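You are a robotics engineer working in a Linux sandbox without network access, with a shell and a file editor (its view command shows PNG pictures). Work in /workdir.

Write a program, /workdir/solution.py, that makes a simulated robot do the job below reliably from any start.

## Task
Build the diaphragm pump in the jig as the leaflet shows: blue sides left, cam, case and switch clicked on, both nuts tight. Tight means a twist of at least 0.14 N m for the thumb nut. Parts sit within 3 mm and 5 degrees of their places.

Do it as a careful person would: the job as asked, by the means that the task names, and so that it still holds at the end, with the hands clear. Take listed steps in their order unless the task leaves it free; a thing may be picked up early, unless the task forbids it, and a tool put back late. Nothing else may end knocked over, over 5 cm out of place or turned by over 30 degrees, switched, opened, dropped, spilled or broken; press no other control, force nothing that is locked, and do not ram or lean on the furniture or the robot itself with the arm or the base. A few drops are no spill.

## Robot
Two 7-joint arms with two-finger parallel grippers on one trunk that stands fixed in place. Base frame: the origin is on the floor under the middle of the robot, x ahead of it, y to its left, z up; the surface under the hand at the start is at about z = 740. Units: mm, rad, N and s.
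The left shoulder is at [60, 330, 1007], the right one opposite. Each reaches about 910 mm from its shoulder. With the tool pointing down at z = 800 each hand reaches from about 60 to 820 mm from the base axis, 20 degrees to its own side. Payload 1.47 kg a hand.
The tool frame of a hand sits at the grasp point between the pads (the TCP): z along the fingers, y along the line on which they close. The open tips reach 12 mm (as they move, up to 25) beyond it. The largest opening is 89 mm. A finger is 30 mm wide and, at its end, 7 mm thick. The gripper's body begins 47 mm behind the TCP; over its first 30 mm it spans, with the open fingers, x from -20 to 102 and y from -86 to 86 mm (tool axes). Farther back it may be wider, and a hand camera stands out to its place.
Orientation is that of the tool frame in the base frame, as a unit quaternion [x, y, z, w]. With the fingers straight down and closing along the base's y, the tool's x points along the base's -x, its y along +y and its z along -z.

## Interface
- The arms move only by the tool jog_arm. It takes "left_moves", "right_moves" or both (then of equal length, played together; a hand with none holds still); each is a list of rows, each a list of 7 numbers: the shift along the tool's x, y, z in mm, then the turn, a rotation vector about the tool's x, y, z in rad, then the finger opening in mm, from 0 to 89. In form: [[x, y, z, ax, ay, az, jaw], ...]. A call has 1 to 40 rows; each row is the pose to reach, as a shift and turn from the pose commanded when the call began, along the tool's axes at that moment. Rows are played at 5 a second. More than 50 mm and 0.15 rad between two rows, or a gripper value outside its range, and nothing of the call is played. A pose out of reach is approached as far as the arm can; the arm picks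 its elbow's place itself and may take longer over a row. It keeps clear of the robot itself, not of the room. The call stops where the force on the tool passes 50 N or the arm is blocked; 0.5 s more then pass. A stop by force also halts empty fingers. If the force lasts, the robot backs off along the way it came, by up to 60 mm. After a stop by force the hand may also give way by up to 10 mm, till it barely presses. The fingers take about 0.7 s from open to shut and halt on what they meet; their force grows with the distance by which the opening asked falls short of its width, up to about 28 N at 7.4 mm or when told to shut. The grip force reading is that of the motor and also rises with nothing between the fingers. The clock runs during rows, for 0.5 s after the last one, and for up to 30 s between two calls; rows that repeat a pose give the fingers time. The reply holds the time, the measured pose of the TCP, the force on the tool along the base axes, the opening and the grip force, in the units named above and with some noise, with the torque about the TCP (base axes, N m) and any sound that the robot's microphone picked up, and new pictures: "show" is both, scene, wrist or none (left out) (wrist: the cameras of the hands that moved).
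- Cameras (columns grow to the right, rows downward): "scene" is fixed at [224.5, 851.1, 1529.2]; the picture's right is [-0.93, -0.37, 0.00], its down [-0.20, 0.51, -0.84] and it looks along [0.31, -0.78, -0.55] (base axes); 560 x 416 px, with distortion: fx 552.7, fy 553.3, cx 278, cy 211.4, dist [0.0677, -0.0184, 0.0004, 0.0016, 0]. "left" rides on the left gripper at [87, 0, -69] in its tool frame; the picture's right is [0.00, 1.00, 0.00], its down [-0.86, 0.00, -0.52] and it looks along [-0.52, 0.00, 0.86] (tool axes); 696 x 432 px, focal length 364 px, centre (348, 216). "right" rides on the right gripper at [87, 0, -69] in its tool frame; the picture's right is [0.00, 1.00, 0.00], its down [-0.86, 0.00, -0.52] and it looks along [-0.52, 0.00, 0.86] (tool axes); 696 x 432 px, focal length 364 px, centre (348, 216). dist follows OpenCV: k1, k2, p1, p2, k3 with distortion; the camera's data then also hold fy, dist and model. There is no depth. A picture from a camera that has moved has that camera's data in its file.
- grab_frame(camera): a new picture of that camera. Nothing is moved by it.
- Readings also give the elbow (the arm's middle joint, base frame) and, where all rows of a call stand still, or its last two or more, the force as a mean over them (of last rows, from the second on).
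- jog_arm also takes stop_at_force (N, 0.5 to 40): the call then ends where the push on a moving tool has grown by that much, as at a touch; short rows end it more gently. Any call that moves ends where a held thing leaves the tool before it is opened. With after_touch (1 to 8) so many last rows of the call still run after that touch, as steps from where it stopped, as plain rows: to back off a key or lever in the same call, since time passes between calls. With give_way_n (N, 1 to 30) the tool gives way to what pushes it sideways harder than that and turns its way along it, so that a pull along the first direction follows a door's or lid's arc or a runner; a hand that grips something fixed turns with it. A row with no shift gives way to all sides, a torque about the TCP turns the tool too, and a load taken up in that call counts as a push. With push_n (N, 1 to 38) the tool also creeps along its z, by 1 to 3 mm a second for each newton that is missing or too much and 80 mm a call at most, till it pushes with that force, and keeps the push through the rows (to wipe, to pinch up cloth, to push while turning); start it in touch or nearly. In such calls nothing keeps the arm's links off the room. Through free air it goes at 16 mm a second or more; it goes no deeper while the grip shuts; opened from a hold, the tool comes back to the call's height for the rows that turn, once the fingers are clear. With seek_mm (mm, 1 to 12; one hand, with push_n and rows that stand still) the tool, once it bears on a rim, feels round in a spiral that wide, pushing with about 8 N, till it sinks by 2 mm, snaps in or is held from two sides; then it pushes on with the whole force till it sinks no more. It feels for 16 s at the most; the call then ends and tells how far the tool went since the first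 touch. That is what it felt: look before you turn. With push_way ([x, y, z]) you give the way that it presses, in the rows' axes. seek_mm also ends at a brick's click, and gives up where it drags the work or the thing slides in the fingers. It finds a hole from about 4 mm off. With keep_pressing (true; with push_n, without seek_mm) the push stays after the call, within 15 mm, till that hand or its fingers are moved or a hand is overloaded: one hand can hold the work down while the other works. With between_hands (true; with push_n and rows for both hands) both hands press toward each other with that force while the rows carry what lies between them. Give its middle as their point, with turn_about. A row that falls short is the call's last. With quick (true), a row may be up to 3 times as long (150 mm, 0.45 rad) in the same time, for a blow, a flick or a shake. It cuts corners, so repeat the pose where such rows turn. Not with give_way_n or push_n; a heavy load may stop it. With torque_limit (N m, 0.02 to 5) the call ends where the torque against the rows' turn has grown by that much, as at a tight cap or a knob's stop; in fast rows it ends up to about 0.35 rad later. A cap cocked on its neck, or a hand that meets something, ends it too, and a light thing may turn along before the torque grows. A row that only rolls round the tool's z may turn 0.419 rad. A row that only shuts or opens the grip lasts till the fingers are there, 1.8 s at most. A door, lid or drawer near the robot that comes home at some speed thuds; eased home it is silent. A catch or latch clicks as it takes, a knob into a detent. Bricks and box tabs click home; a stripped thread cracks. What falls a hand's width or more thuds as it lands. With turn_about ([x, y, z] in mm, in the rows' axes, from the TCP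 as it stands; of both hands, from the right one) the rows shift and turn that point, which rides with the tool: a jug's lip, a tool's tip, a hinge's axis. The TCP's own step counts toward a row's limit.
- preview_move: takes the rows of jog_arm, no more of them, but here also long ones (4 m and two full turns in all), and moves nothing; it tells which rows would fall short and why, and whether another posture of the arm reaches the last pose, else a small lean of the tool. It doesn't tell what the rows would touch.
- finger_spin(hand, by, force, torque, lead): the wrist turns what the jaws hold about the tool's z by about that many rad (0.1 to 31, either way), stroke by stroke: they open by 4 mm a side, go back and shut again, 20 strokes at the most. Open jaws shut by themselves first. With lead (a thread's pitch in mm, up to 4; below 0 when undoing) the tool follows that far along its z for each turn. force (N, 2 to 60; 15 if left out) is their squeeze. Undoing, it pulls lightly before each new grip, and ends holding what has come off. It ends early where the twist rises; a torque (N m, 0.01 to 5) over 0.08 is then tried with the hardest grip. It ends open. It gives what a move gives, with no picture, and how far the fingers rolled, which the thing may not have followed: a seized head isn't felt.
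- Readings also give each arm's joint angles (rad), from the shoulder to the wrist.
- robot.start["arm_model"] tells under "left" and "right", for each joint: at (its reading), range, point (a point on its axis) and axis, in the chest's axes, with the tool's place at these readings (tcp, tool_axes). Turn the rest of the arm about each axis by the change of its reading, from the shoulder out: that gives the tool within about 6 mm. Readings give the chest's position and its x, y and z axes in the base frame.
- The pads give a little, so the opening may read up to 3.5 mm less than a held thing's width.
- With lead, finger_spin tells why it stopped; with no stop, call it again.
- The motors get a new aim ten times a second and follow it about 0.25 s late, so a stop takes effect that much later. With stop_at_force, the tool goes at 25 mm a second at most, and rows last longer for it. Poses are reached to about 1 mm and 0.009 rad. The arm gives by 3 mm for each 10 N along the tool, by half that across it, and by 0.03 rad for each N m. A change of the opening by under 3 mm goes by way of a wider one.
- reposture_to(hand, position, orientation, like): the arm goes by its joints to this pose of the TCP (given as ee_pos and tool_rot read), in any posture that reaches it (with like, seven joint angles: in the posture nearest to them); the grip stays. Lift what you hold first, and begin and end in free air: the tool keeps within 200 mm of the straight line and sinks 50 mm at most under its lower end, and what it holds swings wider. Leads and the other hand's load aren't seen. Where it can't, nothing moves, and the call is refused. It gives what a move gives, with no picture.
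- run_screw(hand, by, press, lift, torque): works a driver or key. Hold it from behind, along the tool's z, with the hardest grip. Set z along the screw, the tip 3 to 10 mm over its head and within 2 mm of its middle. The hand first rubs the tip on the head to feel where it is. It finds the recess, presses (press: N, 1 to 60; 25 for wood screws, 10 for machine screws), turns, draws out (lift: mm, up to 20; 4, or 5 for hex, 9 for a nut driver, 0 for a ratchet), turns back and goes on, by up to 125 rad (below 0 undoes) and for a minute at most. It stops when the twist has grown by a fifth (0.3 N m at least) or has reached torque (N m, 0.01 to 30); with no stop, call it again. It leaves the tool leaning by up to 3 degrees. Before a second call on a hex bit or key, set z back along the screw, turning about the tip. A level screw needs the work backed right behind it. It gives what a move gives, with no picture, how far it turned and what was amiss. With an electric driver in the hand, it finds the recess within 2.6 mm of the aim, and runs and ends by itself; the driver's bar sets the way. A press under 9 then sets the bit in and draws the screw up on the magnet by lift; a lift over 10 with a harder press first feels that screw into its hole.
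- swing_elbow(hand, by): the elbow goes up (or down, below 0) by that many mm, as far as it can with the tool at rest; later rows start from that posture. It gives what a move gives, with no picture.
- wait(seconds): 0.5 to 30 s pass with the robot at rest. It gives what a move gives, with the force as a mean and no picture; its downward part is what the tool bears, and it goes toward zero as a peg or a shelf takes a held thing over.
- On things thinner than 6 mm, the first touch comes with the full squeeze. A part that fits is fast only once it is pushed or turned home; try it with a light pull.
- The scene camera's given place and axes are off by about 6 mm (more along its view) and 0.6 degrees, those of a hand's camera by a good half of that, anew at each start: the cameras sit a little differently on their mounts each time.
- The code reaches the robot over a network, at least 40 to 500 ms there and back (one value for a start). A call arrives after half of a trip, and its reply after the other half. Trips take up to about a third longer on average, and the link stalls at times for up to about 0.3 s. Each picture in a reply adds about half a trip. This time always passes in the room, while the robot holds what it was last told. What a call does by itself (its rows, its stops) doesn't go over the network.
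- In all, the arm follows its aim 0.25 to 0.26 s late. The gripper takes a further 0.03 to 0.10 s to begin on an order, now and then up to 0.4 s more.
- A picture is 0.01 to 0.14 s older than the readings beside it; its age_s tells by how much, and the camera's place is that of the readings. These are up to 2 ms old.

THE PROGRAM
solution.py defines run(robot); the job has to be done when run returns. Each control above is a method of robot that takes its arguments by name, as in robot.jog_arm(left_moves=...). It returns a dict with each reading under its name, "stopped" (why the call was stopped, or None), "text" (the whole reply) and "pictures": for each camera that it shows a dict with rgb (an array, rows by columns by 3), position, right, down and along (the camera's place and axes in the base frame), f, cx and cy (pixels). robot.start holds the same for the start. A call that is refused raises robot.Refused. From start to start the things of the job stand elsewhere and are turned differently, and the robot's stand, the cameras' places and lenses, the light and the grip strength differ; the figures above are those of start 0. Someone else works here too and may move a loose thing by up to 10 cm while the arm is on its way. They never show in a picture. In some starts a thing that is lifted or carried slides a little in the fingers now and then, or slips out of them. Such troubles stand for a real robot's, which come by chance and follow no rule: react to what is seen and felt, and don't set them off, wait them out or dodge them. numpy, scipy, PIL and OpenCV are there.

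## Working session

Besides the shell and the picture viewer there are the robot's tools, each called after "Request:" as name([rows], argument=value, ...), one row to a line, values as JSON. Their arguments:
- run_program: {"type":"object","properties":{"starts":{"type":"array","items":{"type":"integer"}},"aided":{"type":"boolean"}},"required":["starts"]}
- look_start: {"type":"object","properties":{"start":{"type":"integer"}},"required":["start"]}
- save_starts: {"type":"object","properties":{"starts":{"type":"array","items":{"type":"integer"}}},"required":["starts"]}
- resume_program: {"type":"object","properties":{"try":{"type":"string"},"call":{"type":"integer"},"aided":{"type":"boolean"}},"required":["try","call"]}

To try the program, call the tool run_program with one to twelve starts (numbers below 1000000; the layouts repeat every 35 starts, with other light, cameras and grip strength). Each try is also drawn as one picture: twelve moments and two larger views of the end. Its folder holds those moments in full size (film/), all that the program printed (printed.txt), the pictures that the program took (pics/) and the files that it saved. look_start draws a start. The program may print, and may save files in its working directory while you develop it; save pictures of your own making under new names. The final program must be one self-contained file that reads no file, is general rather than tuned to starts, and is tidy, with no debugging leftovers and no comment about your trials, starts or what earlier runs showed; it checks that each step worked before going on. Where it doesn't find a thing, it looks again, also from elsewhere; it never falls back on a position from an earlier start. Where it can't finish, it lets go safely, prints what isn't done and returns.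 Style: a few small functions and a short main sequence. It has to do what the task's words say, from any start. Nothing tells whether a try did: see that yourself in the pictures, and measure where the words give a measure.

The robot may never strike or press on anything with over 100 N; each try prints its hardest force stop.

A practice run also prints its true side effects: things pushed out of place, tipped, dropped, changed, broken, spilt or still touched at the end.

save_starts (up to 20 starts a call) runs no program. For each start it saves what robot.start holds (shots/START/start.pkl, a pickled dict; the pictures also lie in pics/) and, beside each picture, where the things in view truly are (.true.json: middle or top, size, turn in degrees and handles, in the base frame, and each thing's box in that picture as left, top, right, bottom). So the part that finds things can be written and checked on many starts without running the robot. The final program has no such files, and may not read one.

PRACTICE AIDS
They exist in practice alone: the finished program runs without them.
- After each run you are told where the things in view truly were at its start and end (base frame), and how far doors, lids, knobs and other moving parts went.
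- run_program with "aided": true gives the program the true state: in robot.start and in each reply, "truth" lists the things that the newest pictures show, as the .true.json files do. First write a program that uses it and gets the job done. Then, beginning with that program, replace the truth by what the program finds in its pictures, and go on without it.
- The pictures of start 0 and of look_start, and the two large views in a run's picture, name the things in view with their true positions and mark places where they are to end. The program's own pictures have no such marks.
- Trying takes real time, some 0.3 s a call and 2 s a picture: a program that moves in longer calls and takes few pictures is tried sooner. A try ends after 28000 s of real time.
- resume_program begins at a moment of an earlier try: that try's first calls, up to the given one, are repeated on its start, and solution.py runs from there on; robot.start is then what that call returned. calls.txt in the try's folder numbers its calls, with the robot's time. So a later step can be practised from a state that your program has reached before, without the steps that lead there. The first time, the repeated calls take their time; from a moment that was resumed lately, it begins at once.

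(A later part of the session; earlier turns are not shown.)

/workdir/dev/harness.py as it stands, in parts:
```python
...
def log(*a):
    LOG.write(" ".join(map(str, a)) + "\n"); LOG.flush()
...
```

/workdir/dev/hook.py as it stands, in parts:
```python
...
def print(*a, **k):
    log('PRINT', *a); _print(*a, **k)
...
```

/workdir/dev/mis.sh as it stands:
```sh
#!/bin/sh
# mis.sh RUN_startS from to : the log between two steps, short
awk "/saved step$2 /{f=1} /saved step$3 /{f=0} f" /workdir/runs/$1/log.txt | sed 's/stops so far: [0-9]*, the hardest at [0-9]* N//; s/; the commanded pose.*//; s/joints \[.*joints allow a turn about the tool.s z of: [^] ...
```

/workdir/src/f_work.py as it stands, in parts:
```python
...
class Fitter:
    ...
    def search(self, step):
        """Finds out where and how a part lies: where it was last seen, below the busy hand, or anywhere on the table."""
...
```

Request:
run_program(starts=[16,21,22,23,24,25,28,29,30,31,32,33], aided=true)

```text
start 16: the program ran to its end; ended at 1479 s after 616 calls; force stops 0; side effects: none; picture: runs/032_start16/film.png
truly, at the start (base frame, mm): large motor middle [765.0, -73.0, 772.0], turned -94.0 degrees; wobble plate middle [716.0, -154.0, 748.0], turned 41.0 degrees; diaphragm holder middle [522.0, 159.0, 747.0], turned 113.0 degrees; valve plate middle [420.0, -131.0, 746.0], turned 141.0 degrees; blue inlet valve middle [530.0, -152.0, 748.0], turned -86.0 degrees; red outlet valve middle [604.0, -292.0, 748.0], turned 98.0 degrees; pump head middle [705.0, -241.0, 751.0], turned -106.0 degrees; brass cam middle [818.0, 123.0, 745.0], turned 153.0 degrees; crank case middle [680.0, 135.0, 775.0], turned -99.0 degrees; thumb nut middle [473.0, 16.0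, 747.0], turned 158.0 degrees; thumb nut middle [531.0, -97.0, 747.0], turned 72.0 degrees; pressure switch middle [533.0, -35.0, 753.0], turned -74.0 degrees; piped intake weight middle [707.0, 264.0, 757.0], turned 90.0 degrees; short intake tube middle [712.0, 315.0, 760.0]; leaded lamp plate middle [767.0, 305.0, 770.0], turned -90.0 degrees; piped bottle collar middle [743.0, 342.0, 770.0], turned -90.0 degrees
truly, at the end (base frame, mm): large motor middle [660.0, -24.0, 778.0], turned -93.0 degrees; diaphragm holder middle [660.0, -24.0, 817.0], turned 88.0 degrees; valve plate middle [660.0, -24.0, 830.0], turned -93.0 degrees; pump head middle [660.0, -24.0, 847.0], turned -93.0 degrees; crank case middle [660.0, -24.0, 826.0], turned -93.0 degrees; thumb nut middle [642.0, -4.0, 859.0], turned 110.0 degrees; thumb nut middle [678.0, -44.0, 859.0], turned 41.0 degrees; pressure switch middle [660.0, -24.0, 865.0], turned -66.0 degrees; pump clamp middle [545.0, 590.0, 752.0], turned -90.0 degrees; leaded battery cell middle [717.0, 438.0, 765.0], turned -180.0 degrees; short intake tube middle [712.0, 315.0, 760.0]; piped intake weight middle [707.0, 264.0, 757.0], turned 90.0 degrees; red cell wire middle [734.0, 422.0, 757.0]; black cell wire middle [736.0, 417.0, 757.0]; piped bottle collar middle [743.0, 342.0, 770.0], turned -90.0 degrees; bare housing half middle [595.0, 655.0, 748.0], turned -90.0 degrees
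Mishap: the fingers missed the thumb nut.
The pump is built.

start 21: the program ran to its end; ended at 1299 s after 510 calls; force stops 0; side effects: none; picture: runs/032_start21/film.png
truly, at the start (base frame, mm): large motor middle [760.0, -101.0, 772.0], turned -100.0 degrees; wobble plate middle [696.0, 190.0, 748.0], turned -43.0 degrees; diaphragm holder middle [512.0, 108.0, 747.0], turned 41.0 degrees; valve plate middle [411.0, -28.0, 746.0], turned 163.0 degrees; blue inlet valve middle [623.0, 82.0, 748.0], turned -101.0 degrees; red outlet valve middle [678.0, 64.0, 748.0], turned -60.0 degrees; pump head middle [646.0, -303.0, 751.0], turned 174.0 degrees; brass cam middle [677.0, 108.0, 745.0], turned -129.0 degrees; crank case middle [794.0, 144.0, 775.0], turned -171.0 degrees; thumb nut middle [710.0, -114.0, 747.0], turned -113.0 degrees; thumb nut middle [576.0, -75.0, 747.0], turned 24.0 degrees; pressure switch middle [687.0, -174.0, 753.0], turned -86.0 degrees
truly, at the end (base frame, mm): diaphragm holder middle [660.0, -25.0, 817.0], turned 87.0 degrees; valve plate middle [660.0, -25.0, 830.0], turned -93.0 degrees; blue inlet valve middle [661.0, -14.0, 838.0], turned -127.0 degrees; red outlet valve middle [660.0, -36.0, 838.0], turned 128.0 degrees; pump head middle [660.0, -25.0, 847.0], turned -93.0 degrees; crank case middle [660.0, -25.0, 826.0], turned 87.0 degrees; thumb nut middle [642.0, -5.0, 859.0], turned 11.0 degrees; thumb nut middle [678.0, -45.0, 859.0], turned -73.0 degrees; pressure switch middle [660.0, -25.0, 865.0], turned -78.0 degrees; short intake tube middle [712.0, 315.0, 760.0]; piped intake weight middle [707.0, 264.0, 757.0], turned 90.0 degrees; red cell wire middle [734.0, 422.0, 757.0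]; black cell wire middle [736.0, 417.0, 757.0]; piped bottle collar middle [743.0, 342.0, 770.0], turned -90.0 degrees; leaded pump middle [767.0, 398.0, 770.0], turned -90.0 degrees; short feed tube middle [769.0, 350.0, 773.0]
The pump is built.

start 22: the program ran to its end; ended at 1340 s after 556 calls; force stops 0; side effects: none; picture: runs/032_start22/film.png
truly, at the start (base frame, mm): large motor middle [695.0, 202.0, 772.0], turned 108.0 degrees; wobble plate middle [447.0, 253.0, 748.0], turned 0.0 degrees; diaphragm holder middle [397.0, 182.0, 747.0], turned 14.0 degrees; valve plate middle [733.0, -23.0, 746.0], turned 14.0 degrees; blue inlet valve middle [561.0, 36.0, 748.0], turned 89.0 degrees; red outlet valve middle [695.0, 76.0, 748.0], turned 74.0 degrees; pump head middle [604.0, -140.0, 751.0], turned 39.0 degrees; brass cam middle [698.0, 283.0, 745.0], turned -85.0 degrees; crank case middle [548.0, 255.0, 775.0], turned 15.0 degrees; thumb nut middle [390.0, 38.0, 747.0], turned -70.0 degrees; thumb nut middle [439.0, 102.0, 747.0], turned 151.0 degrees; pressure switch middle [504.0, -137.0, 753.0], turned 175.0 degrees; piped intake weight middle [657.0, 414.0, 757.0], turned 90.0 degrees
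truly, at the end (base frame, mm): large motor middle [610.0, 126.0, 778.0], turned 87.0 degrees; diaphragm holder middle [610.0, 126.0, 817.0], turned 88.0 degrees; valve plate middle [610.0, 125.0, 830.0], turned -92.0 degrees; pump head middle [610.0, 126.0, 847.0], turned -92.0 degrees; crank case middle [610.0, 126.0, 826.0], turned 88.0 degrees; thumb nut middle [628.0, 106.0, 859.0], turned -123.0 degrees; thumb nut middle [592.0, 145.0, 859.0], turned 89.0 degrees; pressure switch middle [610.0, 126.0, 865.0], turned -97.0 degrees; piped intake weight middle [657.0, 414.0, 757.0], turned 90.0 degrees; short intake tube middle [662.0, 465.0, 760.0]; piped bottle collar middle [693.0, 492.0, 770.0], turned -90.0 degrees; leaded lamp plate middle [717.0, 455.0, 770.0], turned -90.0 degrees; leaded battery cell middle [667.0, 588.0, 765.0], turned -180.0 degrees; short feed tube middle [719.0, 500.0, 773.0]; black cell wire middle [686.0, 567.0, 757.0]; red cell wire middle [684.0, 572.0, 757.0]
Mishap: the wobble plate slid in the fingers.
The pump is built.

start 23: the program ran to its end; ended at 1067 s after 371 calls; force stops 0; side effects: none; picture: runs/032_start23/film.png
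truly, at the start (base frame, mm): large motor middle [732.0, -91.0, 772.0], turned -170.0 degrees; wobble plate middle [667.0, 229.0, 748.0], turned -114.0 degrees; diaphragm holder middle [456.0, 105.0, 747.0], turned -129.0 degrees; valve plate middle [743.0, -245.0, 746.0], turned -118.0 degrees; blue inlet valve middle [474.0, 188.0, 748.0], turned 152.0 degrees; red outlet valve middle [681.0, -84.0, 748.0], turned 143.0 degrees; pump head middle [647.0, -192.0, 751.0], turned -108.0 degrees; brass cam middle [736.0, 204.0, 745.0], turned 55.0 degrees; crank case middle [658.0, 139.0, 775.0], turned -111.0 degrees; thumb nut middle [572.0, 49.0, 747.0], turned -25.0 degrees; thumb nut middle [602.0, -88.0, 747.0], turned 155.0 degrees; pressure switch middle [576.0, -192.0, 753.0], turned 157.0 degrees; piped intake weight middle [707.0, 314.0, 757.0], turned 90.0 degrees; short intake tube middle [712.0, 365.0, 760.0]
truly, at the end (base frame, mm): large motor middle [733.0, -91.0, 772.0], turned -169.0 degrees; wobble plate middle [667.0, 229.0, 748.0], turned -114.0 degrees; diaphragm holder middle [456.0, 105.0, 747.0], turned -129.0 degrees; valve plate middle [743.0, -245.0, 746.0], turned -118.0 degrees; blue inlet valve middle [474.0, 188.0, 748.0], turned 152.0 degrees; red outlet valve middle [681.0, -84.0, 748.0], turned 143.0 degrees; pump head middle [647.0, -192.0, 751.0], turned -108.0 degrees; brass cam middle [736.0, 204.0, 745.0], turned 55.0 degrees; crank case middle [658.0, 139.0, 775.0], turned -111.0 degrees; thumb nut middle [572.0, 49.0, 747.0], turned -25.0 degrees; thumb nut middle [602.0, -88.0, 747.0], turned 155.0 degrees; pressure switch middle [576.0, -192.0, 753.0], turned 157.0 degrees; short intake tube middle [712.0, 365.0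, 760.0]; piped intake weight middle [707.0, 314.0, 757.0], turned 90.0 degrees; leaded lamp plate middle [767.0, 355.0, 770.0], turned -90.0 degrees
Mishap: the motor slid in the fingers.
Mishap: there is no room to take hold of the motor.
Mishap: there is no room to take hold of the motor.
Mishap: there is no room to take hold of the motor.
Mishap: there is no room to take hold of the motor.
Mishap: there is no room to take hold of the motor.
Mishap: there is no room to take hold of the motor.
Mishap: there is no room to take hold of the motor.
Mishap: there is no room to take hold of the motor.
Mishap: there is no room to take hold of the motor.
Mishap: there is no room to take hold of the motor.
Mishap: there is no room to take hold of the motor.
Mishap: there is no room to take hold of the motor.
Mishap: there is no room to take hold of the motor.
Mishap: there is no room to take hold of the motor.
Mishap: there is no room to take hold of the motor.
Stopped: the motor could not be fitted. Not fitted: motor, cam, crank case, wobble plate, diaphragm holder, valve plate, blue inlet valve, red outlet valve, pump head, thumb nut, thumb nut, pressure switch.

start 24: the program ran to its end; ended at 1393 s after 567 calls; force stops 0; side effects: none; picture: runs/032_start24/film.png
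truly, at the start (base frame, mm): large motor middle [728.0, 63.0, 772.0], turned 133.0 degrees; wobble plate middle [691.0, 0.0, 748.0], turned -97.0 degrees; diaphragm holder middle [594.0, 192.0, 747.0], turned -179.0 degrees; valve plate middle [428.0, 43.0, 746.0], turned -120.0 degrees; blue inlet valve middle [771.0, -65.0, 748.0], turned 54.0 degrees; red outlet valve middle [512.0, 120.0, 748.0], turned -119.0 degrees; pump head middle [686.0, -101.0, 751.0], turned -105.0 degrees; brass cam middle [714.0, 187.0, 745.0], turned 21.0 degrees; crank case middle [706.0, 264.0, 775.0], turned -97.0 degrees; thumb nut middle [563.0, -11.0, 747.0], turned 143.0 degrees; thumb nut middle [613.0, -85.0, 747.0], turned 109.0 degrees; pressure switch middle [574.0, -181.0, 753.0], turned -133.0 degrees; piped intake weight middle [657.0, 364.0, 757.0], turned 90.0 degrees; short intake tube middle [662.0, 414.0, 760.0]; leaded lamp plate middle [717.0, 405.0, 770.0], turned -90.0 degrees; piped bottle collar middle [693.0, 442.0, 770.0], turned -90.0 degrees
truly, at the end (base frame, mm): large motor middle [610.0, 75.0, 778.0], turned 88.0 degrees; diaphragm holder middle [609.0, 75.0, 817.0], turned -91.0 degrees; valve plate middle [609.0, 75.0, 830.0], turned -91.0 degrees; pump head middle [609.0, 75.0, 847.0], turned -91.0 degrees; crank case middle [610.0, 75.0, 826.0], turned -92.0 degrees; thumb nut middle [628.0, 55.0, 859.0], turned 79.0 degrees; thumb nut middle [591.0, 94.0, 859.0], turned 49.0 degrees; pressure switch middle [609.0, 75.0, 865.0], turned -112.0 degrees; piped intake weight middle [657.0, 364.0, 757.0], turned 90.0 degrees; short intake tube middle [662.0, 414.0, 760.0]; piped bottle collar middle [693.0, 442.0, 770.0], turned -90.0 degrees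; leaded battery cell middle [667.0, 538.0, 765.0], turned -180.0 degrees; leaded lamp plate middle [717.0, 405.0, 770.0], turned -90.0 degrees; black cell wire middle [686.0, 517.0, 757.0]; red cell wire middle [684.0, 522.0, 757.0]; short feed tube middle [719.0, 450.0, 773.0]
The pump is built.

start 25: the program ran to its end; ended at 1228 s after 463 calls; force stops 0; side effects: none; picture: runs/032_start25/film.png
truly, at the start (base frame, mm): large motor middle [722.0, 179.0, 772.0], turned -172.0 degrees; wobble plate middle [723.0, 48.0, 748.0], turned -171.0 degrees; diaphragm holder middle [452.0, 159.0, 747.0], turned -87.0 degrees; valve plate middle [667.0, -83.0, 746.0], turned -113.0 degrees; blue inlet valve middle [492.0, -25.0, 748.0], turned -163.0 degrees; red outlet valve middle [484.0, 19.0, 748.0], turned 65.0 degrees; pump head middle [731.0, -202.0, 751.0], turned 13.0 degrees; brass cam middle [722.0, 122.0, 745.0], turned 51.0 degrees; crank case middle [636.0, 154.0, 775.0], turned 119.0 degrees; thumb nut middle [551.0, -178.0, 747.0], turned -146.0 degrees; thumb nut middle [363.0, -67.0, 747.0], turned 175.0 degrees; pressure switch middle [737.0, -131.0, 753.0], turned 16.0 degrees; piped intake weight middle [657.0, 314.0, 757.0], turned 90.0 degrees; short intake tube middle [662.0, 365.0, 760.0]
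truly, at the end (base frame, mm): large motor middle [610.0, 26.0, 778.0], turned -90.0 degrees; wobble plate middle [723.0, 48.0, 748.0], turned -171.0 degrees; valve plate middle [667.0, -83.0, 746.0], turned -113.0 degrees; pump head middle [731.0, -202.0, 751.0], turned 13.0 degrees; brass cam middle [722.0, 122.0, 745.0], turned 51.0 degrees; crank case middle [636.0, 154.0, 775.0], turned 119.0 degrees; thumb nut middle [551.0, -178.0, 747.0], turned -146.0 degrees; pressure switch middle [737.0, -131.0, 753.0], turned 16.0 degrees; pump clamp middle [495.0, 640.0, 752.0], turned -90.0 degrees; short intake tube middle [662.0, 365.0, 760.0]; piped intake weight middle [657.0, 314.0, 757.0], turned 90.0 degrees; leaded battery cell middle [667.0, 488.0, 765.0], turned -180.0 degrees; piped bottle collar middle [693.0, 392.0, 770.0], turned -90.0 degrees; red cell wire middle [684.0, 472.0, 757.0]; black cell wire middle [686.0, 467.0, 757.0]; short feed tube middle [719.0, 400.0, 773.0]
Mishap: the motor does not sit right.
Mishap: there is no room to take hold of the motor.
Mishap: there is no room to take hold of the motor.
Mishap: there is no room to take hold of the motor.
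Mishap: there is no room to take hold of the motor.
Mishap: there is no room to take hold of the motor.
Mishap: there is no room to take hold of the motor.
Mishap: there is no room to take hold of the motor.
Mishap: there is no room to take hold of the motor.
Mishap: there is no room to take hold of the motor.
Mishap: there is no room to take hold of the motor.
Mishap: there is no room to take hold of the motor.
Mishap: there is no room to take hold of the motor.
Mishap: there is no room to take hold of the motor.
Mishap: there is no room to take hold of the motor.
Mishap: there is no room to take hold of the motor.
Stopped: the motor could not be fitted. Not fitted: motor, cam, crank case, wobble plate, diaphragm holder, valve plate, blue inlet valve, red outlet valve, pump head, thumb nut, thumb nut, pressure switch.

start 28: the program ran to its end; ended at 1402 s after 573 calls; force stops 0; side effects: none; picture: runs/032_start28/film.png
truly, at the start (base frame, mm): large motor middle [352.0, 185.0, 772.0], turned -135.0 degrees; wobble plate middle [649.0, 156.0, 748.0], turned -22.0 degrees; diaphragm holder middle [367.0, 76.0, 747.0], turned -2.0 degrees; valve plate middle [712.0, -45.0, 746.0], turned -25.0 degrees; blue inlet valve middle [426.0, 26.0, 748.0], turned -167.0 degrees; red outlet valve middle [512.0, -18.0, 748.0], turned 160.0 degrees; pump head middle [556.0, -116.0, 751.0], turned 110.0 degrees; brass cam middle [703.0, 135.0, 745.0], turned 167.0 degrees; crank case middle [612.0, 261.0, 775.0], turned -48.0 degrees; thumb nut middle [475.0, 19.0, 747.0], turned -96.0 degrees; thumb nut middle [451.0, -72.0, 747.0], turned -67.0 degrees; pressure switch middle [631.0, -139.0, 753.0], turned 176.0 degrees; piped intake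 weight middle [657.0, 364.0, 757.0], turned 90.0 degrees
truly, at the end (base frame, mm): large motor middle [610.0, 75.0, 778.0], turned -92.0 degrees; diaphragm holder middle [610.0, 75.0, 817.0], turned 87.0 degrees; valve plate middle [610.0, 75.0, 830.0], turned -93.0 degrees; pump head middle [610.0, 75.0, 847.0], turned -93.0 degrees; crank case middle [610.0, 75.0, 826.0], turned -93.0 degrees; thumb nut middle [592.0, 95.0, 859.0], turned -141.0 degrees; thumb nut middle [628.0, 55.0, 859.0], turned -113.0 degrees; pressure switch middle [610.0, 75.0, 865.0], turned -165.0 degrees; piped intake weight middle [657.0, 364.0, 757.0], turned 90.0 degrees; short intake tube middle [662.0, 415.0, 760.0]; piped bottle collar middle [693.0, 442.0, 770.0], turned -90.0 degrees; leaded lamp plate middle [717.0, 405.0, 770.0], turned -90.0 degrees; short feed tube middle [719.0, 450.0, 773.0]; leaded pump middle [717.0, 498.0, 770.0], turned -90.0 degrees; black lamp wire middle [761.0, 511.0, 759.0]
Mishap: the left hand was stopped on its way.
The pump is built.

start 29: the program ran to its end; ended at 1583 s after 623 calls; force stops 0; side effects: none; picture: runs/032_start29/film.png
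truly, at the start (base frame, mm): large motor middle [689.0, 107.0, 772.0], turned 70.0 degrees; wobble plate middle [554.0, 33.0, 748.0], turned 147.0 degrees; diaphragm holder middle [481.0, 6.0, 747.0], turned 99.0 degrees; valve plate middle [767.0, 42.0, 746.0], turned 121.0 degrees; blue inlet valve middle [771.0, -21.0, 748.0], turned -53.0 degrees; red outlet valve middle [751.0, -110.0, 748.0], turned 91.0 degrees; pump head middle [695.0, -241.0, 751.0], turned -144.0 degrees; brass cam middle [753.0, 117.0, 745.0], turned 127.0 degrees; crank case middle [578.0, 134.0, 775.0], turned -15.0 degrees; thumb nut middle [637.0, -150.0, 747.0], turned -58.0 degrees; thumb nut middle [520.0, -134.0, 747.0], turned 116.0 degrees; pressure switch middle [591.0, -181.0, 753.0], turned -53.0 degrees; piped intake weight middle [707.0, 264.0, 757.0], turned 90.0 degrees; short intake tube middle [712.0, 315.0, 760.0]
truly, at the end (base frame, mm): large motor middle [660.0, -24.0, 778.0], turned 87.0 degrees; diaphragm holder middle [661.0, -25.0, 817.0], turned 87.0 degrees; valve plate middle [661.0, -25.0, 830.0], turned -93.0 degrees; blue inlet valve middle [661.0, -13.0, 838.0], turned -134.0 degrees; pump head middle [660.0, -24.0, 847.0], turned -92.0 degrees; crank case middle [660.0, -24.0, 826.0], turned -93.0 degrees; thumb nut middle [642.0, -4.0, 859.0], turned -86.0 degrees; thumb nut middle [678.0, -44.0, 859.0], turned 78.0 degrees; pressure switch middle [660.0, -24.0, 865.0], turned -33.0 degrees; pump clamp middle [545.0, 590.0, 752.0], turned -90.0 degrees; leaded battery cell middle [717.0, 438.0, 765.0], turned -180.0 degrees; short intake tube middle [712.0, 315.0, 760.0]; piped intake weight middle [707.0, 264.0, 757.0], turned 90.0 degrees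; red cell wire middle [734.0, 422.0, 757.0]; black cell wire middle [736.0, 417.0, 757.0]; piped bottle collar middle [743.0, 342.0, 770.0], turned -90.0 degrees
The pump is built.

start 30: the program ran to its end; ended at 1629 s after 680 calls; force stops 0; side effects: none; picture: runs/032_start30/film.png
truly, at the start (base frame, mm): large motor middle [568.0, 56.0, 772.0], turned -136.0 degrees; wobble plate middle [781.0, 103.0, 748.0], turned 58.0 degrees; diaphragm holder middle [476.0, -40.0, 747.0], turned 36.0 degrees; valve plate middle [772.0, -53.0, 746.0], turned -166.0 degrees; blue inlet valve middle [533.0, 127.0, 748.0], turned 60.0 degrees; red outlet valve middle [620.0, -213.0, 748.0], turned -66.0 degrees; pump head middle [722.0, -162.0, 751.0], turned 174.0 degrees; brass cam middle [718.0, 181.0, 745.0], turned -154.0 degrees; crank case middle [622.0, 251.0, 775.0], turned -47.0 degrees; thumb nut middle [571.0, -52.0, 747.0], turned -21.0 degrees; thumb nut middle [653.0, -75.0, 747.0], turned 9.0 degrees; pressure switch middle [600.0, -162.0, 753.0], turned -87.0 degrees
truly, at the end (base frame, mm): large motor middle [660.0, 75.0, 778.0], turned -92.0 degrees; diaphragm holder middle [660.0, 75.0, 817.0], turned 88.0 degrees; valve plate middle [660.0, 75.0, 830.0], turned -92.0 degrees; pump head middle [660.0, 75.0, 847.0], turned -92.0 degrees; crank case middle [660.0, 75.0, 826.0], turned -92.0 degrees; thumb nut middle [678.0, 56.0, 859.0], turned -76.0 degrees; thumb nut middle [642.0, 95.0, 859.0], turned -23.0 degrees; pressure switch middle [660.0, 75.0, 865.0], turned 23.0 degrees; piped intake weight middle [707.0, 364.0, 757.0], turned 90.0 degrees; short intake tube middle [712.0, 415.0, 760.0]; pump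 clamp middle [545.0, 690.0, 752.0], turned -90.0 degrees; piped bottle collar middle [743.0, 442.0, 770.0], turned -90.0 degrees; leaded battery cell middle [717.0, 538.0, 765.0], turned -180.0 degrees; red cell wire middle [734.0, 522.0, 757.0]; black cell wire middle [736.0, 517.0, 757.0]; leaded lamp plate middle [767.0, 405.0, 770.0], turned -90.0 degrees
Mishap: the diaphragm holder slid in the fingers.
Mishap: the fingers missed the blue inlet valve.
The pump is built.

start 31: the program ran to its end; ended at 1408 s after 516 calls; force stops 0; side effects: none; picture: runs/032_start31/film.png
truly, at the start (base frame, mm): large motor middle [723.0, 223.0, 772.0], turned -77.0 degrees; wobble plate middle [605.0, 322.0, 748.0], turned 3.0 degrees; diaphragm holder middle [471.0, 92.0, 747.0], turned 56.0 degrees; valve plate middle [732.0, 57.0, 746.0], turned 76.0 degrees; blue inlet valve middle [462.0, -127.0, 748.0], turned 91.0 degrees; red outlet valve middle [537.0, -162.0, 748.0], turned 144.0 degrees; pump head middle [728.0, -78.0, 751.0], turned -67.0 degrees; brass cam middle [698.0, 177.0, 745.0], turned -15.0 degrees; crank case middle [540.0, 283.0, 775.0], turned 95.0 degrees; thumb nut middle [555.0, -8.0, 747.0], turned 170.0 degrees; thumb nut middle [415.0, 6.0, 747.0], turned 22.0 degrees; pressure switch middle [620.0, -43.0, 753.0], turned 71.0 degrees; piped intake weight middle [657.0, 414.0, 757.0], turned 90.0 degrees
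truly, at the end (base frame, mm): diaphragm holder middle [610.0, 126.0, 817.0], turned 88.0 degrees; valve plate middle [610.0, 125.0, 830.0], turned -92.0 degrees; pump head middle [610.0, 125.0, 847.0], turned -92.0 degrees; crank case middle [610.0, 126.0, 826.0], turned 87.0 degrees; thumb nut middle [628.0, 106.0, 859.0], turned 119.0 degrees; thumb nut middle [592.0, 145.0, 859.0], turned -14.0 degrees; pressure switch middle [610.0, 125.0, 865.0], turned 147.0 degrees; piped intake weight middle [657.0, 414.0, 757.0], turned 90.0 degrees; short intake tube middle [662.0, 465.0, 760.0]; piped bottle collar middle [693.0, 492.0, 770.0], turned -90.0 degrees; leaded lamp plate middle [717.0, 455.0, 770.0], turned -90.0 degrees; short feed tube middle [719.0, 500.0, 773.0]
The pump is built.

start 32: the program ran to its end; ended at 1357 s after 484 calls; force stops 0; side effects: none; picture: runs/032_start32/film.png
truly, at the start (base frame, mm): large motor middle [503.0, 126.0, 772.0], turned 43.0 degrees; wobble plate middle [533.0, 13.0, 748.0], turned -106.0 degrees; diaphragm holder middle [408.0, -58.0, 747.0], turned 87.0 degrees; valve plate middle [740.0, 64.0, 746.0], turned -114.0 degrees; blue inlet valve middle [572.0, -66.0, 748.0], turned 118.0 degrees; red outlet valve middle [537.0, -185.0, 748.0], turned 153.0 degrees; pump head middle [711.0, -172.0, 751.0], turned 142.0 degrees; brass cam middle [625.0, 181.0, 745.0], turned 22.0 degrees; crank case middle [485.0, 207.0, 775.0], turned -164.0 degrees; thumb nut middle [494.0, 72.0, 747.0], turned 95.0 degrees; thumb nut middle [625.0, -92.0, 747.0], turned 150.0 degrees; pressure switch middle [720.0, -87.0, 753.0], turned 62.0 degrees; piped intake weight middle [657.0, 314.0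, 757.0], turned 90.0 degrees; short intake tube middle [662.0, 364.0, 760.0]
truly, at the end (base frame, mm): large motor middle [610.0, 25.0, 778.0], turned 87.0 degrees; diaphragm holder middle [610.0, 25.0, 817.0], turned 87.0 degrees; valve plate middle [610.0, 25.0, 830.0], turned -93.0 degrees; pump head middle [611.0, 25.0, 847.0], turned -93.0 degrees; crank case middle [610.0, 25.0, 826.0], turned -93.0 degrees; thumb nut middle [592.0, 45.0, 859.0], turned 29.0 degrees; thumb nut middle [628.0, 5.0, 859.0], turned 96.0 degrees; pressure switch middle [611.0, 25.0, 865.0], turned 82.0 degrees; short intake tube middle [662.0, 364.0, 760.0]; piped intake weight middle [657.0, 314.0, 757.0], turned 90.0 degrees; piped bottle collar middle [693.0, 392.0, 770.0], turned -90.0 degrees; leaded lamp plate middle [717.0, 355.0, 770.0], turned -90.0 degrees; red lamp wire middle [767.0, 459.0, 757.0]
Mishap: the motor has been moved.
Mishap: it found no way there; nothing moved.
The pump is built.

start 33: the program ran to its end; ended at 1861 s after 705 calls; force stops 0; side effects: none; picture: runs/032_start33/film.png
truly, at the start (base frame, mm): large motor middle [527.0, 41.0, 772.0], turned 165.0 degrees; wobble plate middle [504.0, -54.0, 748.0], turned 97.0 degrees; diaphragm holder middle [723.0, 112.0, 747.0], turned 38.0 degrees; valve plate middle [727.0, -154.0, 746.0], turned 98.0 degrees; blue inlet valve middle [630.0, -299.0, 748.0], turned -74.0 degrees; red outlet valve middle [419.0, -124.0, 748.0], turned 23.0 degrees; pump head middle [765.0, -357.0, 751.0], turned -101.0 degrees; brass cam middle [703.0, 9.0, 745.0], turned 43.0 degrees; crank case middle [637.0, 93.0, 775.0], turned -93.0 degrees; thumb nut middle [644.0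, -167.0, 747.0], turned -117.0 degrees; thumb nut middle [526.0, -189.0, 747.0], turned -45.0 degrees; pressure switch middle [487.0, -268.0, 753.0], turned 170.0 degrees; piped intake weight middle [657.0, 214.0, 757.0], turned 90.0 degrees; short intake tube middle [662.0, 265.0, 760.0]; piped bottle collar middle [693.0, 292.0, 770.0], turned -90.0 degrees; leaded lamp plate middle [717.0, 255.0, 770.0], turned -90.0 degrees
truly, at the end (base frame, mm): pressure switch middle [611.0, -75.0, 865.0], turned -111.0 degrees; leaded battery cell middle [667.0, 388.0, 765.0], turned -180.0 degrees; red cell wire middle [684.0, 372.0, 757.0]; short intake tube middle [662.0, 265.0, 760.0]; black cell wire middle [686.0, 367.0, 757.0]; piped bottle collar middle [693.0, 292.0, 770.0], turned -90.0 degrees; piped intake weight middle [657.0, 214.0, 757.0], turned 90.0 degrees; leaded pump middle [717.0, 348.0, 770.0], turned -90.0 degrees; leaded switch panel middle [717.0, 444.0, 770.0], turned -90.0 degrees; short feed tube middle [719.0, 300.0, 773.0]; leaded lamp plate middle [717.0, 255.0, 770.0], turned -90.0 degrees; black motor wire middle [737.0, 415.0, 762.0]; red motor wire middle [748.0, 416.0, 760.0]; black lamp wire middle [761.0, 361.0, 759.0]; red lamp wire middle [767.0, 360.0, 757.0]
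Mishap: the left hand was stopped on its way.
Mishap: the right hand was stopped on its way.
Mishap: the right hand was stopped on its way.
The pump is built.
```

```bash
cd /workdir; python - <<'E'
import re,glob
for f in sorted(glob.glob('runs/032_*/log.txt')):
    out=[]
    for l in open(f):
        if 'finger_spin' in l: out.append('spin'+re.search(r'rolled: (\d+)',l)[1]+('T' if 'twist' in l else ''))
        elif 'NUTS' in l: out.append('/'.join(str(int(y)) for c,y in sorted(eval(l.split('NUTS')[1]))))
        elif '] stroke' in l: out.append('['+l.split()[2][:4]+('S' if 'torque' in l else '-')+']')
        elif 'RECHECK' in l: out.append('RE')
    o=[x for i,x in enumerate(out) if i==0 or x!=out[i-1]]
    print(f[9:16],' '.join(o)[:330])
E
dev/mis.sh 032_start23 0 1 150 | head -20; dev/mis.sh 032_start25 0 1 150 | head -24
```

```text
start16 spin13 spin11T 122 [0.17-] 118 [0.17-] 117 [0.17-] 115 [0.17-] 115 [0.17-] 113 [0.17-] 113 [0.17S] 112 [0.26-] 111 spin13 spin11T 112/52 [0.17-] 111/48 [0.17-] 111/46 [0.17-] 111/45 [0.17-] 110/44 [0.17S] 111/44 [0.26-] 111/42 RE 111/42 [0.14-] 110/42 RE 110/42 [0.14-] 110/41
start21 spin13 spin11T 24 [0.17-] 15 [0.17-] 13 [0.17S] 14 [0.26-] 12 spin13 spin11T 14/-65 [0.17S] 12/-68 [0.26-] 12/-72 RE 12/-72 [0.14-] 11/-72 RE 11/-72 [0.14-] 11/-74
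start22 spin13 spin12T 104 [0.17-] 92 [0.17-] 91 [0.17S] 92 [0.26S] 89 spin13 spin11T 93/-102 [0.17-] 89/-119 [0.17-] 89/-120 [0.17S] 89/-121 [0.26-] 89/-122 RE 89/-122 [0.14-] 88/-122 RE 88/-122 [0.14S] 88/-123
start23 
start24 spin13 spin12T 72 [0.17-] 58 [0.17-] 56 [0.17-] 55 [0.17-] 54 [0.17-] 51 [0.17-] 50 [0.17S] 52 [0.26-] 49 spin13 spin12T 51/103 [0.17-] 49/81 [0.17-] 49/80 [0.17S] 51/81 [0.26-] 49/78 RE 49/78 [0.14-] 48/78 RE 48/78 [0.14S] 49/79
start25 
start28 spin13 spin12T -132 [0.17-] -135 [0.17-] -136 [0.17-] -138 [0.17-] -140 [0.17S] -140 [0.26-] -141 spin13 spin11T -139/-100 [0.17-] -141/-105 [0.17-] -141/-106 [0.17-] -141/-108 [0.17-] -141/-109 [0.17-] -141/-110 [0.17-] -141/-111 [0.17-] -141/-112 [0.17S] -140/-111 [0.26-] -141/-113 RE -141/-113 [0.14-] -142/-113 RE -142/-113 [
start29 spin13 spin11T -66 [0.17S] -69 [0.26-] -85 spin13 spin11T -82/107 [0.17-] -86/85 [0.17-] -86/84 [0.17-] -86/83 [0.17-] -86/81 [0.17S] -85/81 [0.26-] -86/79 RE -86/79 [0.14-] -87/79 RE -87/79 [0.14-] -87/77
start30 spin13 spin11T -6 [0.17-] -18 [0.17-] -20 [0.17-] -21 [0.17-] -22 [0.17-] -23 [0.17S] -22 [0.26S] -24 spin13 spin11T -19/-59 [0.17-] -24/-71 [0.17-] -24/-74 [0.17S] -24/-74 [0.26-] -24/-75 RE -24/-75 [0.14S] -22/-74 RE -22/-74 [0.14-] -24/-76
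start31 spin13 spin12T -8 [0.17S] -12 [0.26-] -13 spin13 spin12T -13/122 [0.17-] -13/121 [0.17-] -14/120 [0.17S] -14/119 [0.26-] -13/119 RE -13/119 [0.14-] -15/118 RE -15/118 [0.14S] -14/119
start32 spin13 spin12T 45 [0.17-] 32 [0.17S] 32 [0.26S] 30 spin13 spin11T 32/116 [0.17S] 31/113 [0.26-] 30/97 RE 30/97 [0.14-] 29/97 RE 29/97 [0.14-] 29/96
start33 spin13 spin11T 24 [0.17-] 7 [0.17-] 6 [0.17S] 5 [0.26-] 4 spin13 spin11T 8/-61 [0.17-] 4/-76 [0.17S] 5/-76 [0.26-] 4/-78 RE 4/-78 [0.14-] 3/-78 RE 3/-78 [0.14S] 3/-78
== saved step0 at call 85
[86] plan motor right [730.78 -91.56   1.79] roll 0.12 lean 0.0 cost 3.98 goal False
[90] hover [-0.06 -0.36 -0.02  0.   -0.   -0.03] [0.47, 0.44]
[96] taken [ 0.1   0.61 -0.05 -0.   -0.   -0.  ] 0.52 30.0
[99] carried -7 0.84 30.0
PRINT Mishap: the motor slid in the fingers.
   #101 t233 jog_arm right {'stop_at_force': 3} pos [731.7 -91.4 797.9] F [-0.5 -0.1 -1.4] T [0.   0.01 0.01] w 30.0 g 28.3 | stopped in row 7 (right 
[115] study upright [731.67 -91.26 739.96  -0.    -0.     1.78] 0.24
[115] blot [726. -96. 740.] 0.21
[115] blot [764. -90. 740.] 0.12
[115] study fallen [731.78 -91.42 740.02] [0. 0. 1.] -0.06
[121] blot [738. -98. 740.] 0.4
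[121] blot [ 718. -304.  740.] 0.26
[121] blot [ 874. -200.  740.] 0.21
[133] study upright [731.4  -91.28 739.92  -0.    -0.     1.77] 0.23
[133] blot [728. -98. 740.] 0.21
[133] blot [764. -84. 740.] 0.12
[133] study fallen [731.01 -91.32 740.11] [0.   0.01 1.  ] -0.06
[146] study upright [731.98 -91.35 739.93  -0.    -0.     1.77] 0.23
[146] blot [726. -96. 740.] 0.2
== saved step0 at call 84
[85] plan motor left [720.41 178.17  -1.48] roll 0.32 lean 0.0 cost 1.16 goal False
[88] hover [-0.06 -0.35 -0.03 -0.   -0.    0.02] [0.56, 0.54]
[94] taken [ 0.22 -1.59 -0.22 -0.    0.   -0.01] 0.44 30.1
[97] carried 0 0.78 30.1
   #99 t270 jog_arm left {'stop_at_force': 4} pos [610.9  26.2 825.1] F [-0.1 -0.1 -1.9] T [-0.02 -0.01  0.03] w 30.1 g 28.2 | stopped in row 3 (left 
   #100 t271 jog_arm left {'push_n': 7} pos [610.9  26.2 824.9] F [1.  0.  4.9] T [ 0.03 -0.01  0.  ] w 30.1 g 28.0 | 
[103] carried 0 0.79 30.1
   #108 t282 jog_arm left {'stop_at_force': 4} pos [611.7  26.7 825. ] F [-0.2  0.2 -1. ] T [0.02 0.02 0.04] w 30.1 g 28.1 | stopped in row 3 (left ha
   #109 t284 jog_arm left {'push_n': 7} pos [612.   26.2 824.9] F [-2.1  1.3  3.9] T [0.13 0.02 0.01] w 30.1 g 28.2 | 
[112] carried 0 0.79 30.1
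   #117 t295 jog_arm left {'stop_at_force': 4} pos [609.5  27.8 825.3] F [ 0.2  0.1 -1.3] T [-0.01  0.03  0.01] w 30.1 g 28.1 | stopped in row 3 (left
   #118 t297 jog_arm left {'push_n': 7} pos [610.   27.9 825.2] F [-2.6  1.4  5.6] T [0.17 0.   0.02] w 30.1 g 27.4 | 
[121] carried 0 0.78 30.1
   #126 t308 jog_arm left {'stop_at_force': 4} pos [609.6  27.9 825.2] F [-0.6  0.2 -1.6] T [-0.01 -0.01  0.01] w 30.1 g 28.0 | stopped in row 3 (left
   #127 t310 jog_arm left {'push_n': 7} pos [609.8  27.4 824.9] F [-1.2  1.9  5.3] T [0.12 0.   0.03] w 30.1 g 27.0 | 
[130] carried 0 0.78 30.1
   #135 t321 jog_arm left {'stop_at_force': 4} pos [609.5  26.2 824.8] F [ 0.2 -0.3 -1.2] T [-0.04 -0.02 -0.02] w 30.1 g 27.5 | stopped in row 3 (left
   #136 t322 jog_arm left {'push_n': 7} pos [609.5  25.8 824.6] F [-1.6  1.7  5.7] T [0.13 0.07 0.01] w 30.1 g 28.1 | 
[139] carried 0 0.77 30.1
   #142 t331 jog_arm left {'stop_at_force': 4} pos [610.5  25.8 825. ] F [-0.1  0.3 -1.7] T [-0.02 -0.02  0.01] w 30.1 g 27.7 | stopped in row 3 (left
   #143 t333 jog_arm left {'push_n': 7} pos [610.6  25.3 824.8] F [-1.1  0.9  5.7] T [0.2  0.08 0.  ] w 30.1 g 28.0 | 
[146] carried 0 0.77 30.1
   #151 t344 jog_arm left {'stop_at_force': 4} pos [611.6  26.2 825. ] F [ 0.1  0.2 -1.3] T [0.01 0.   0.  ] w 30.1 g 28.1 | stopped in row 3 (left ha
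```

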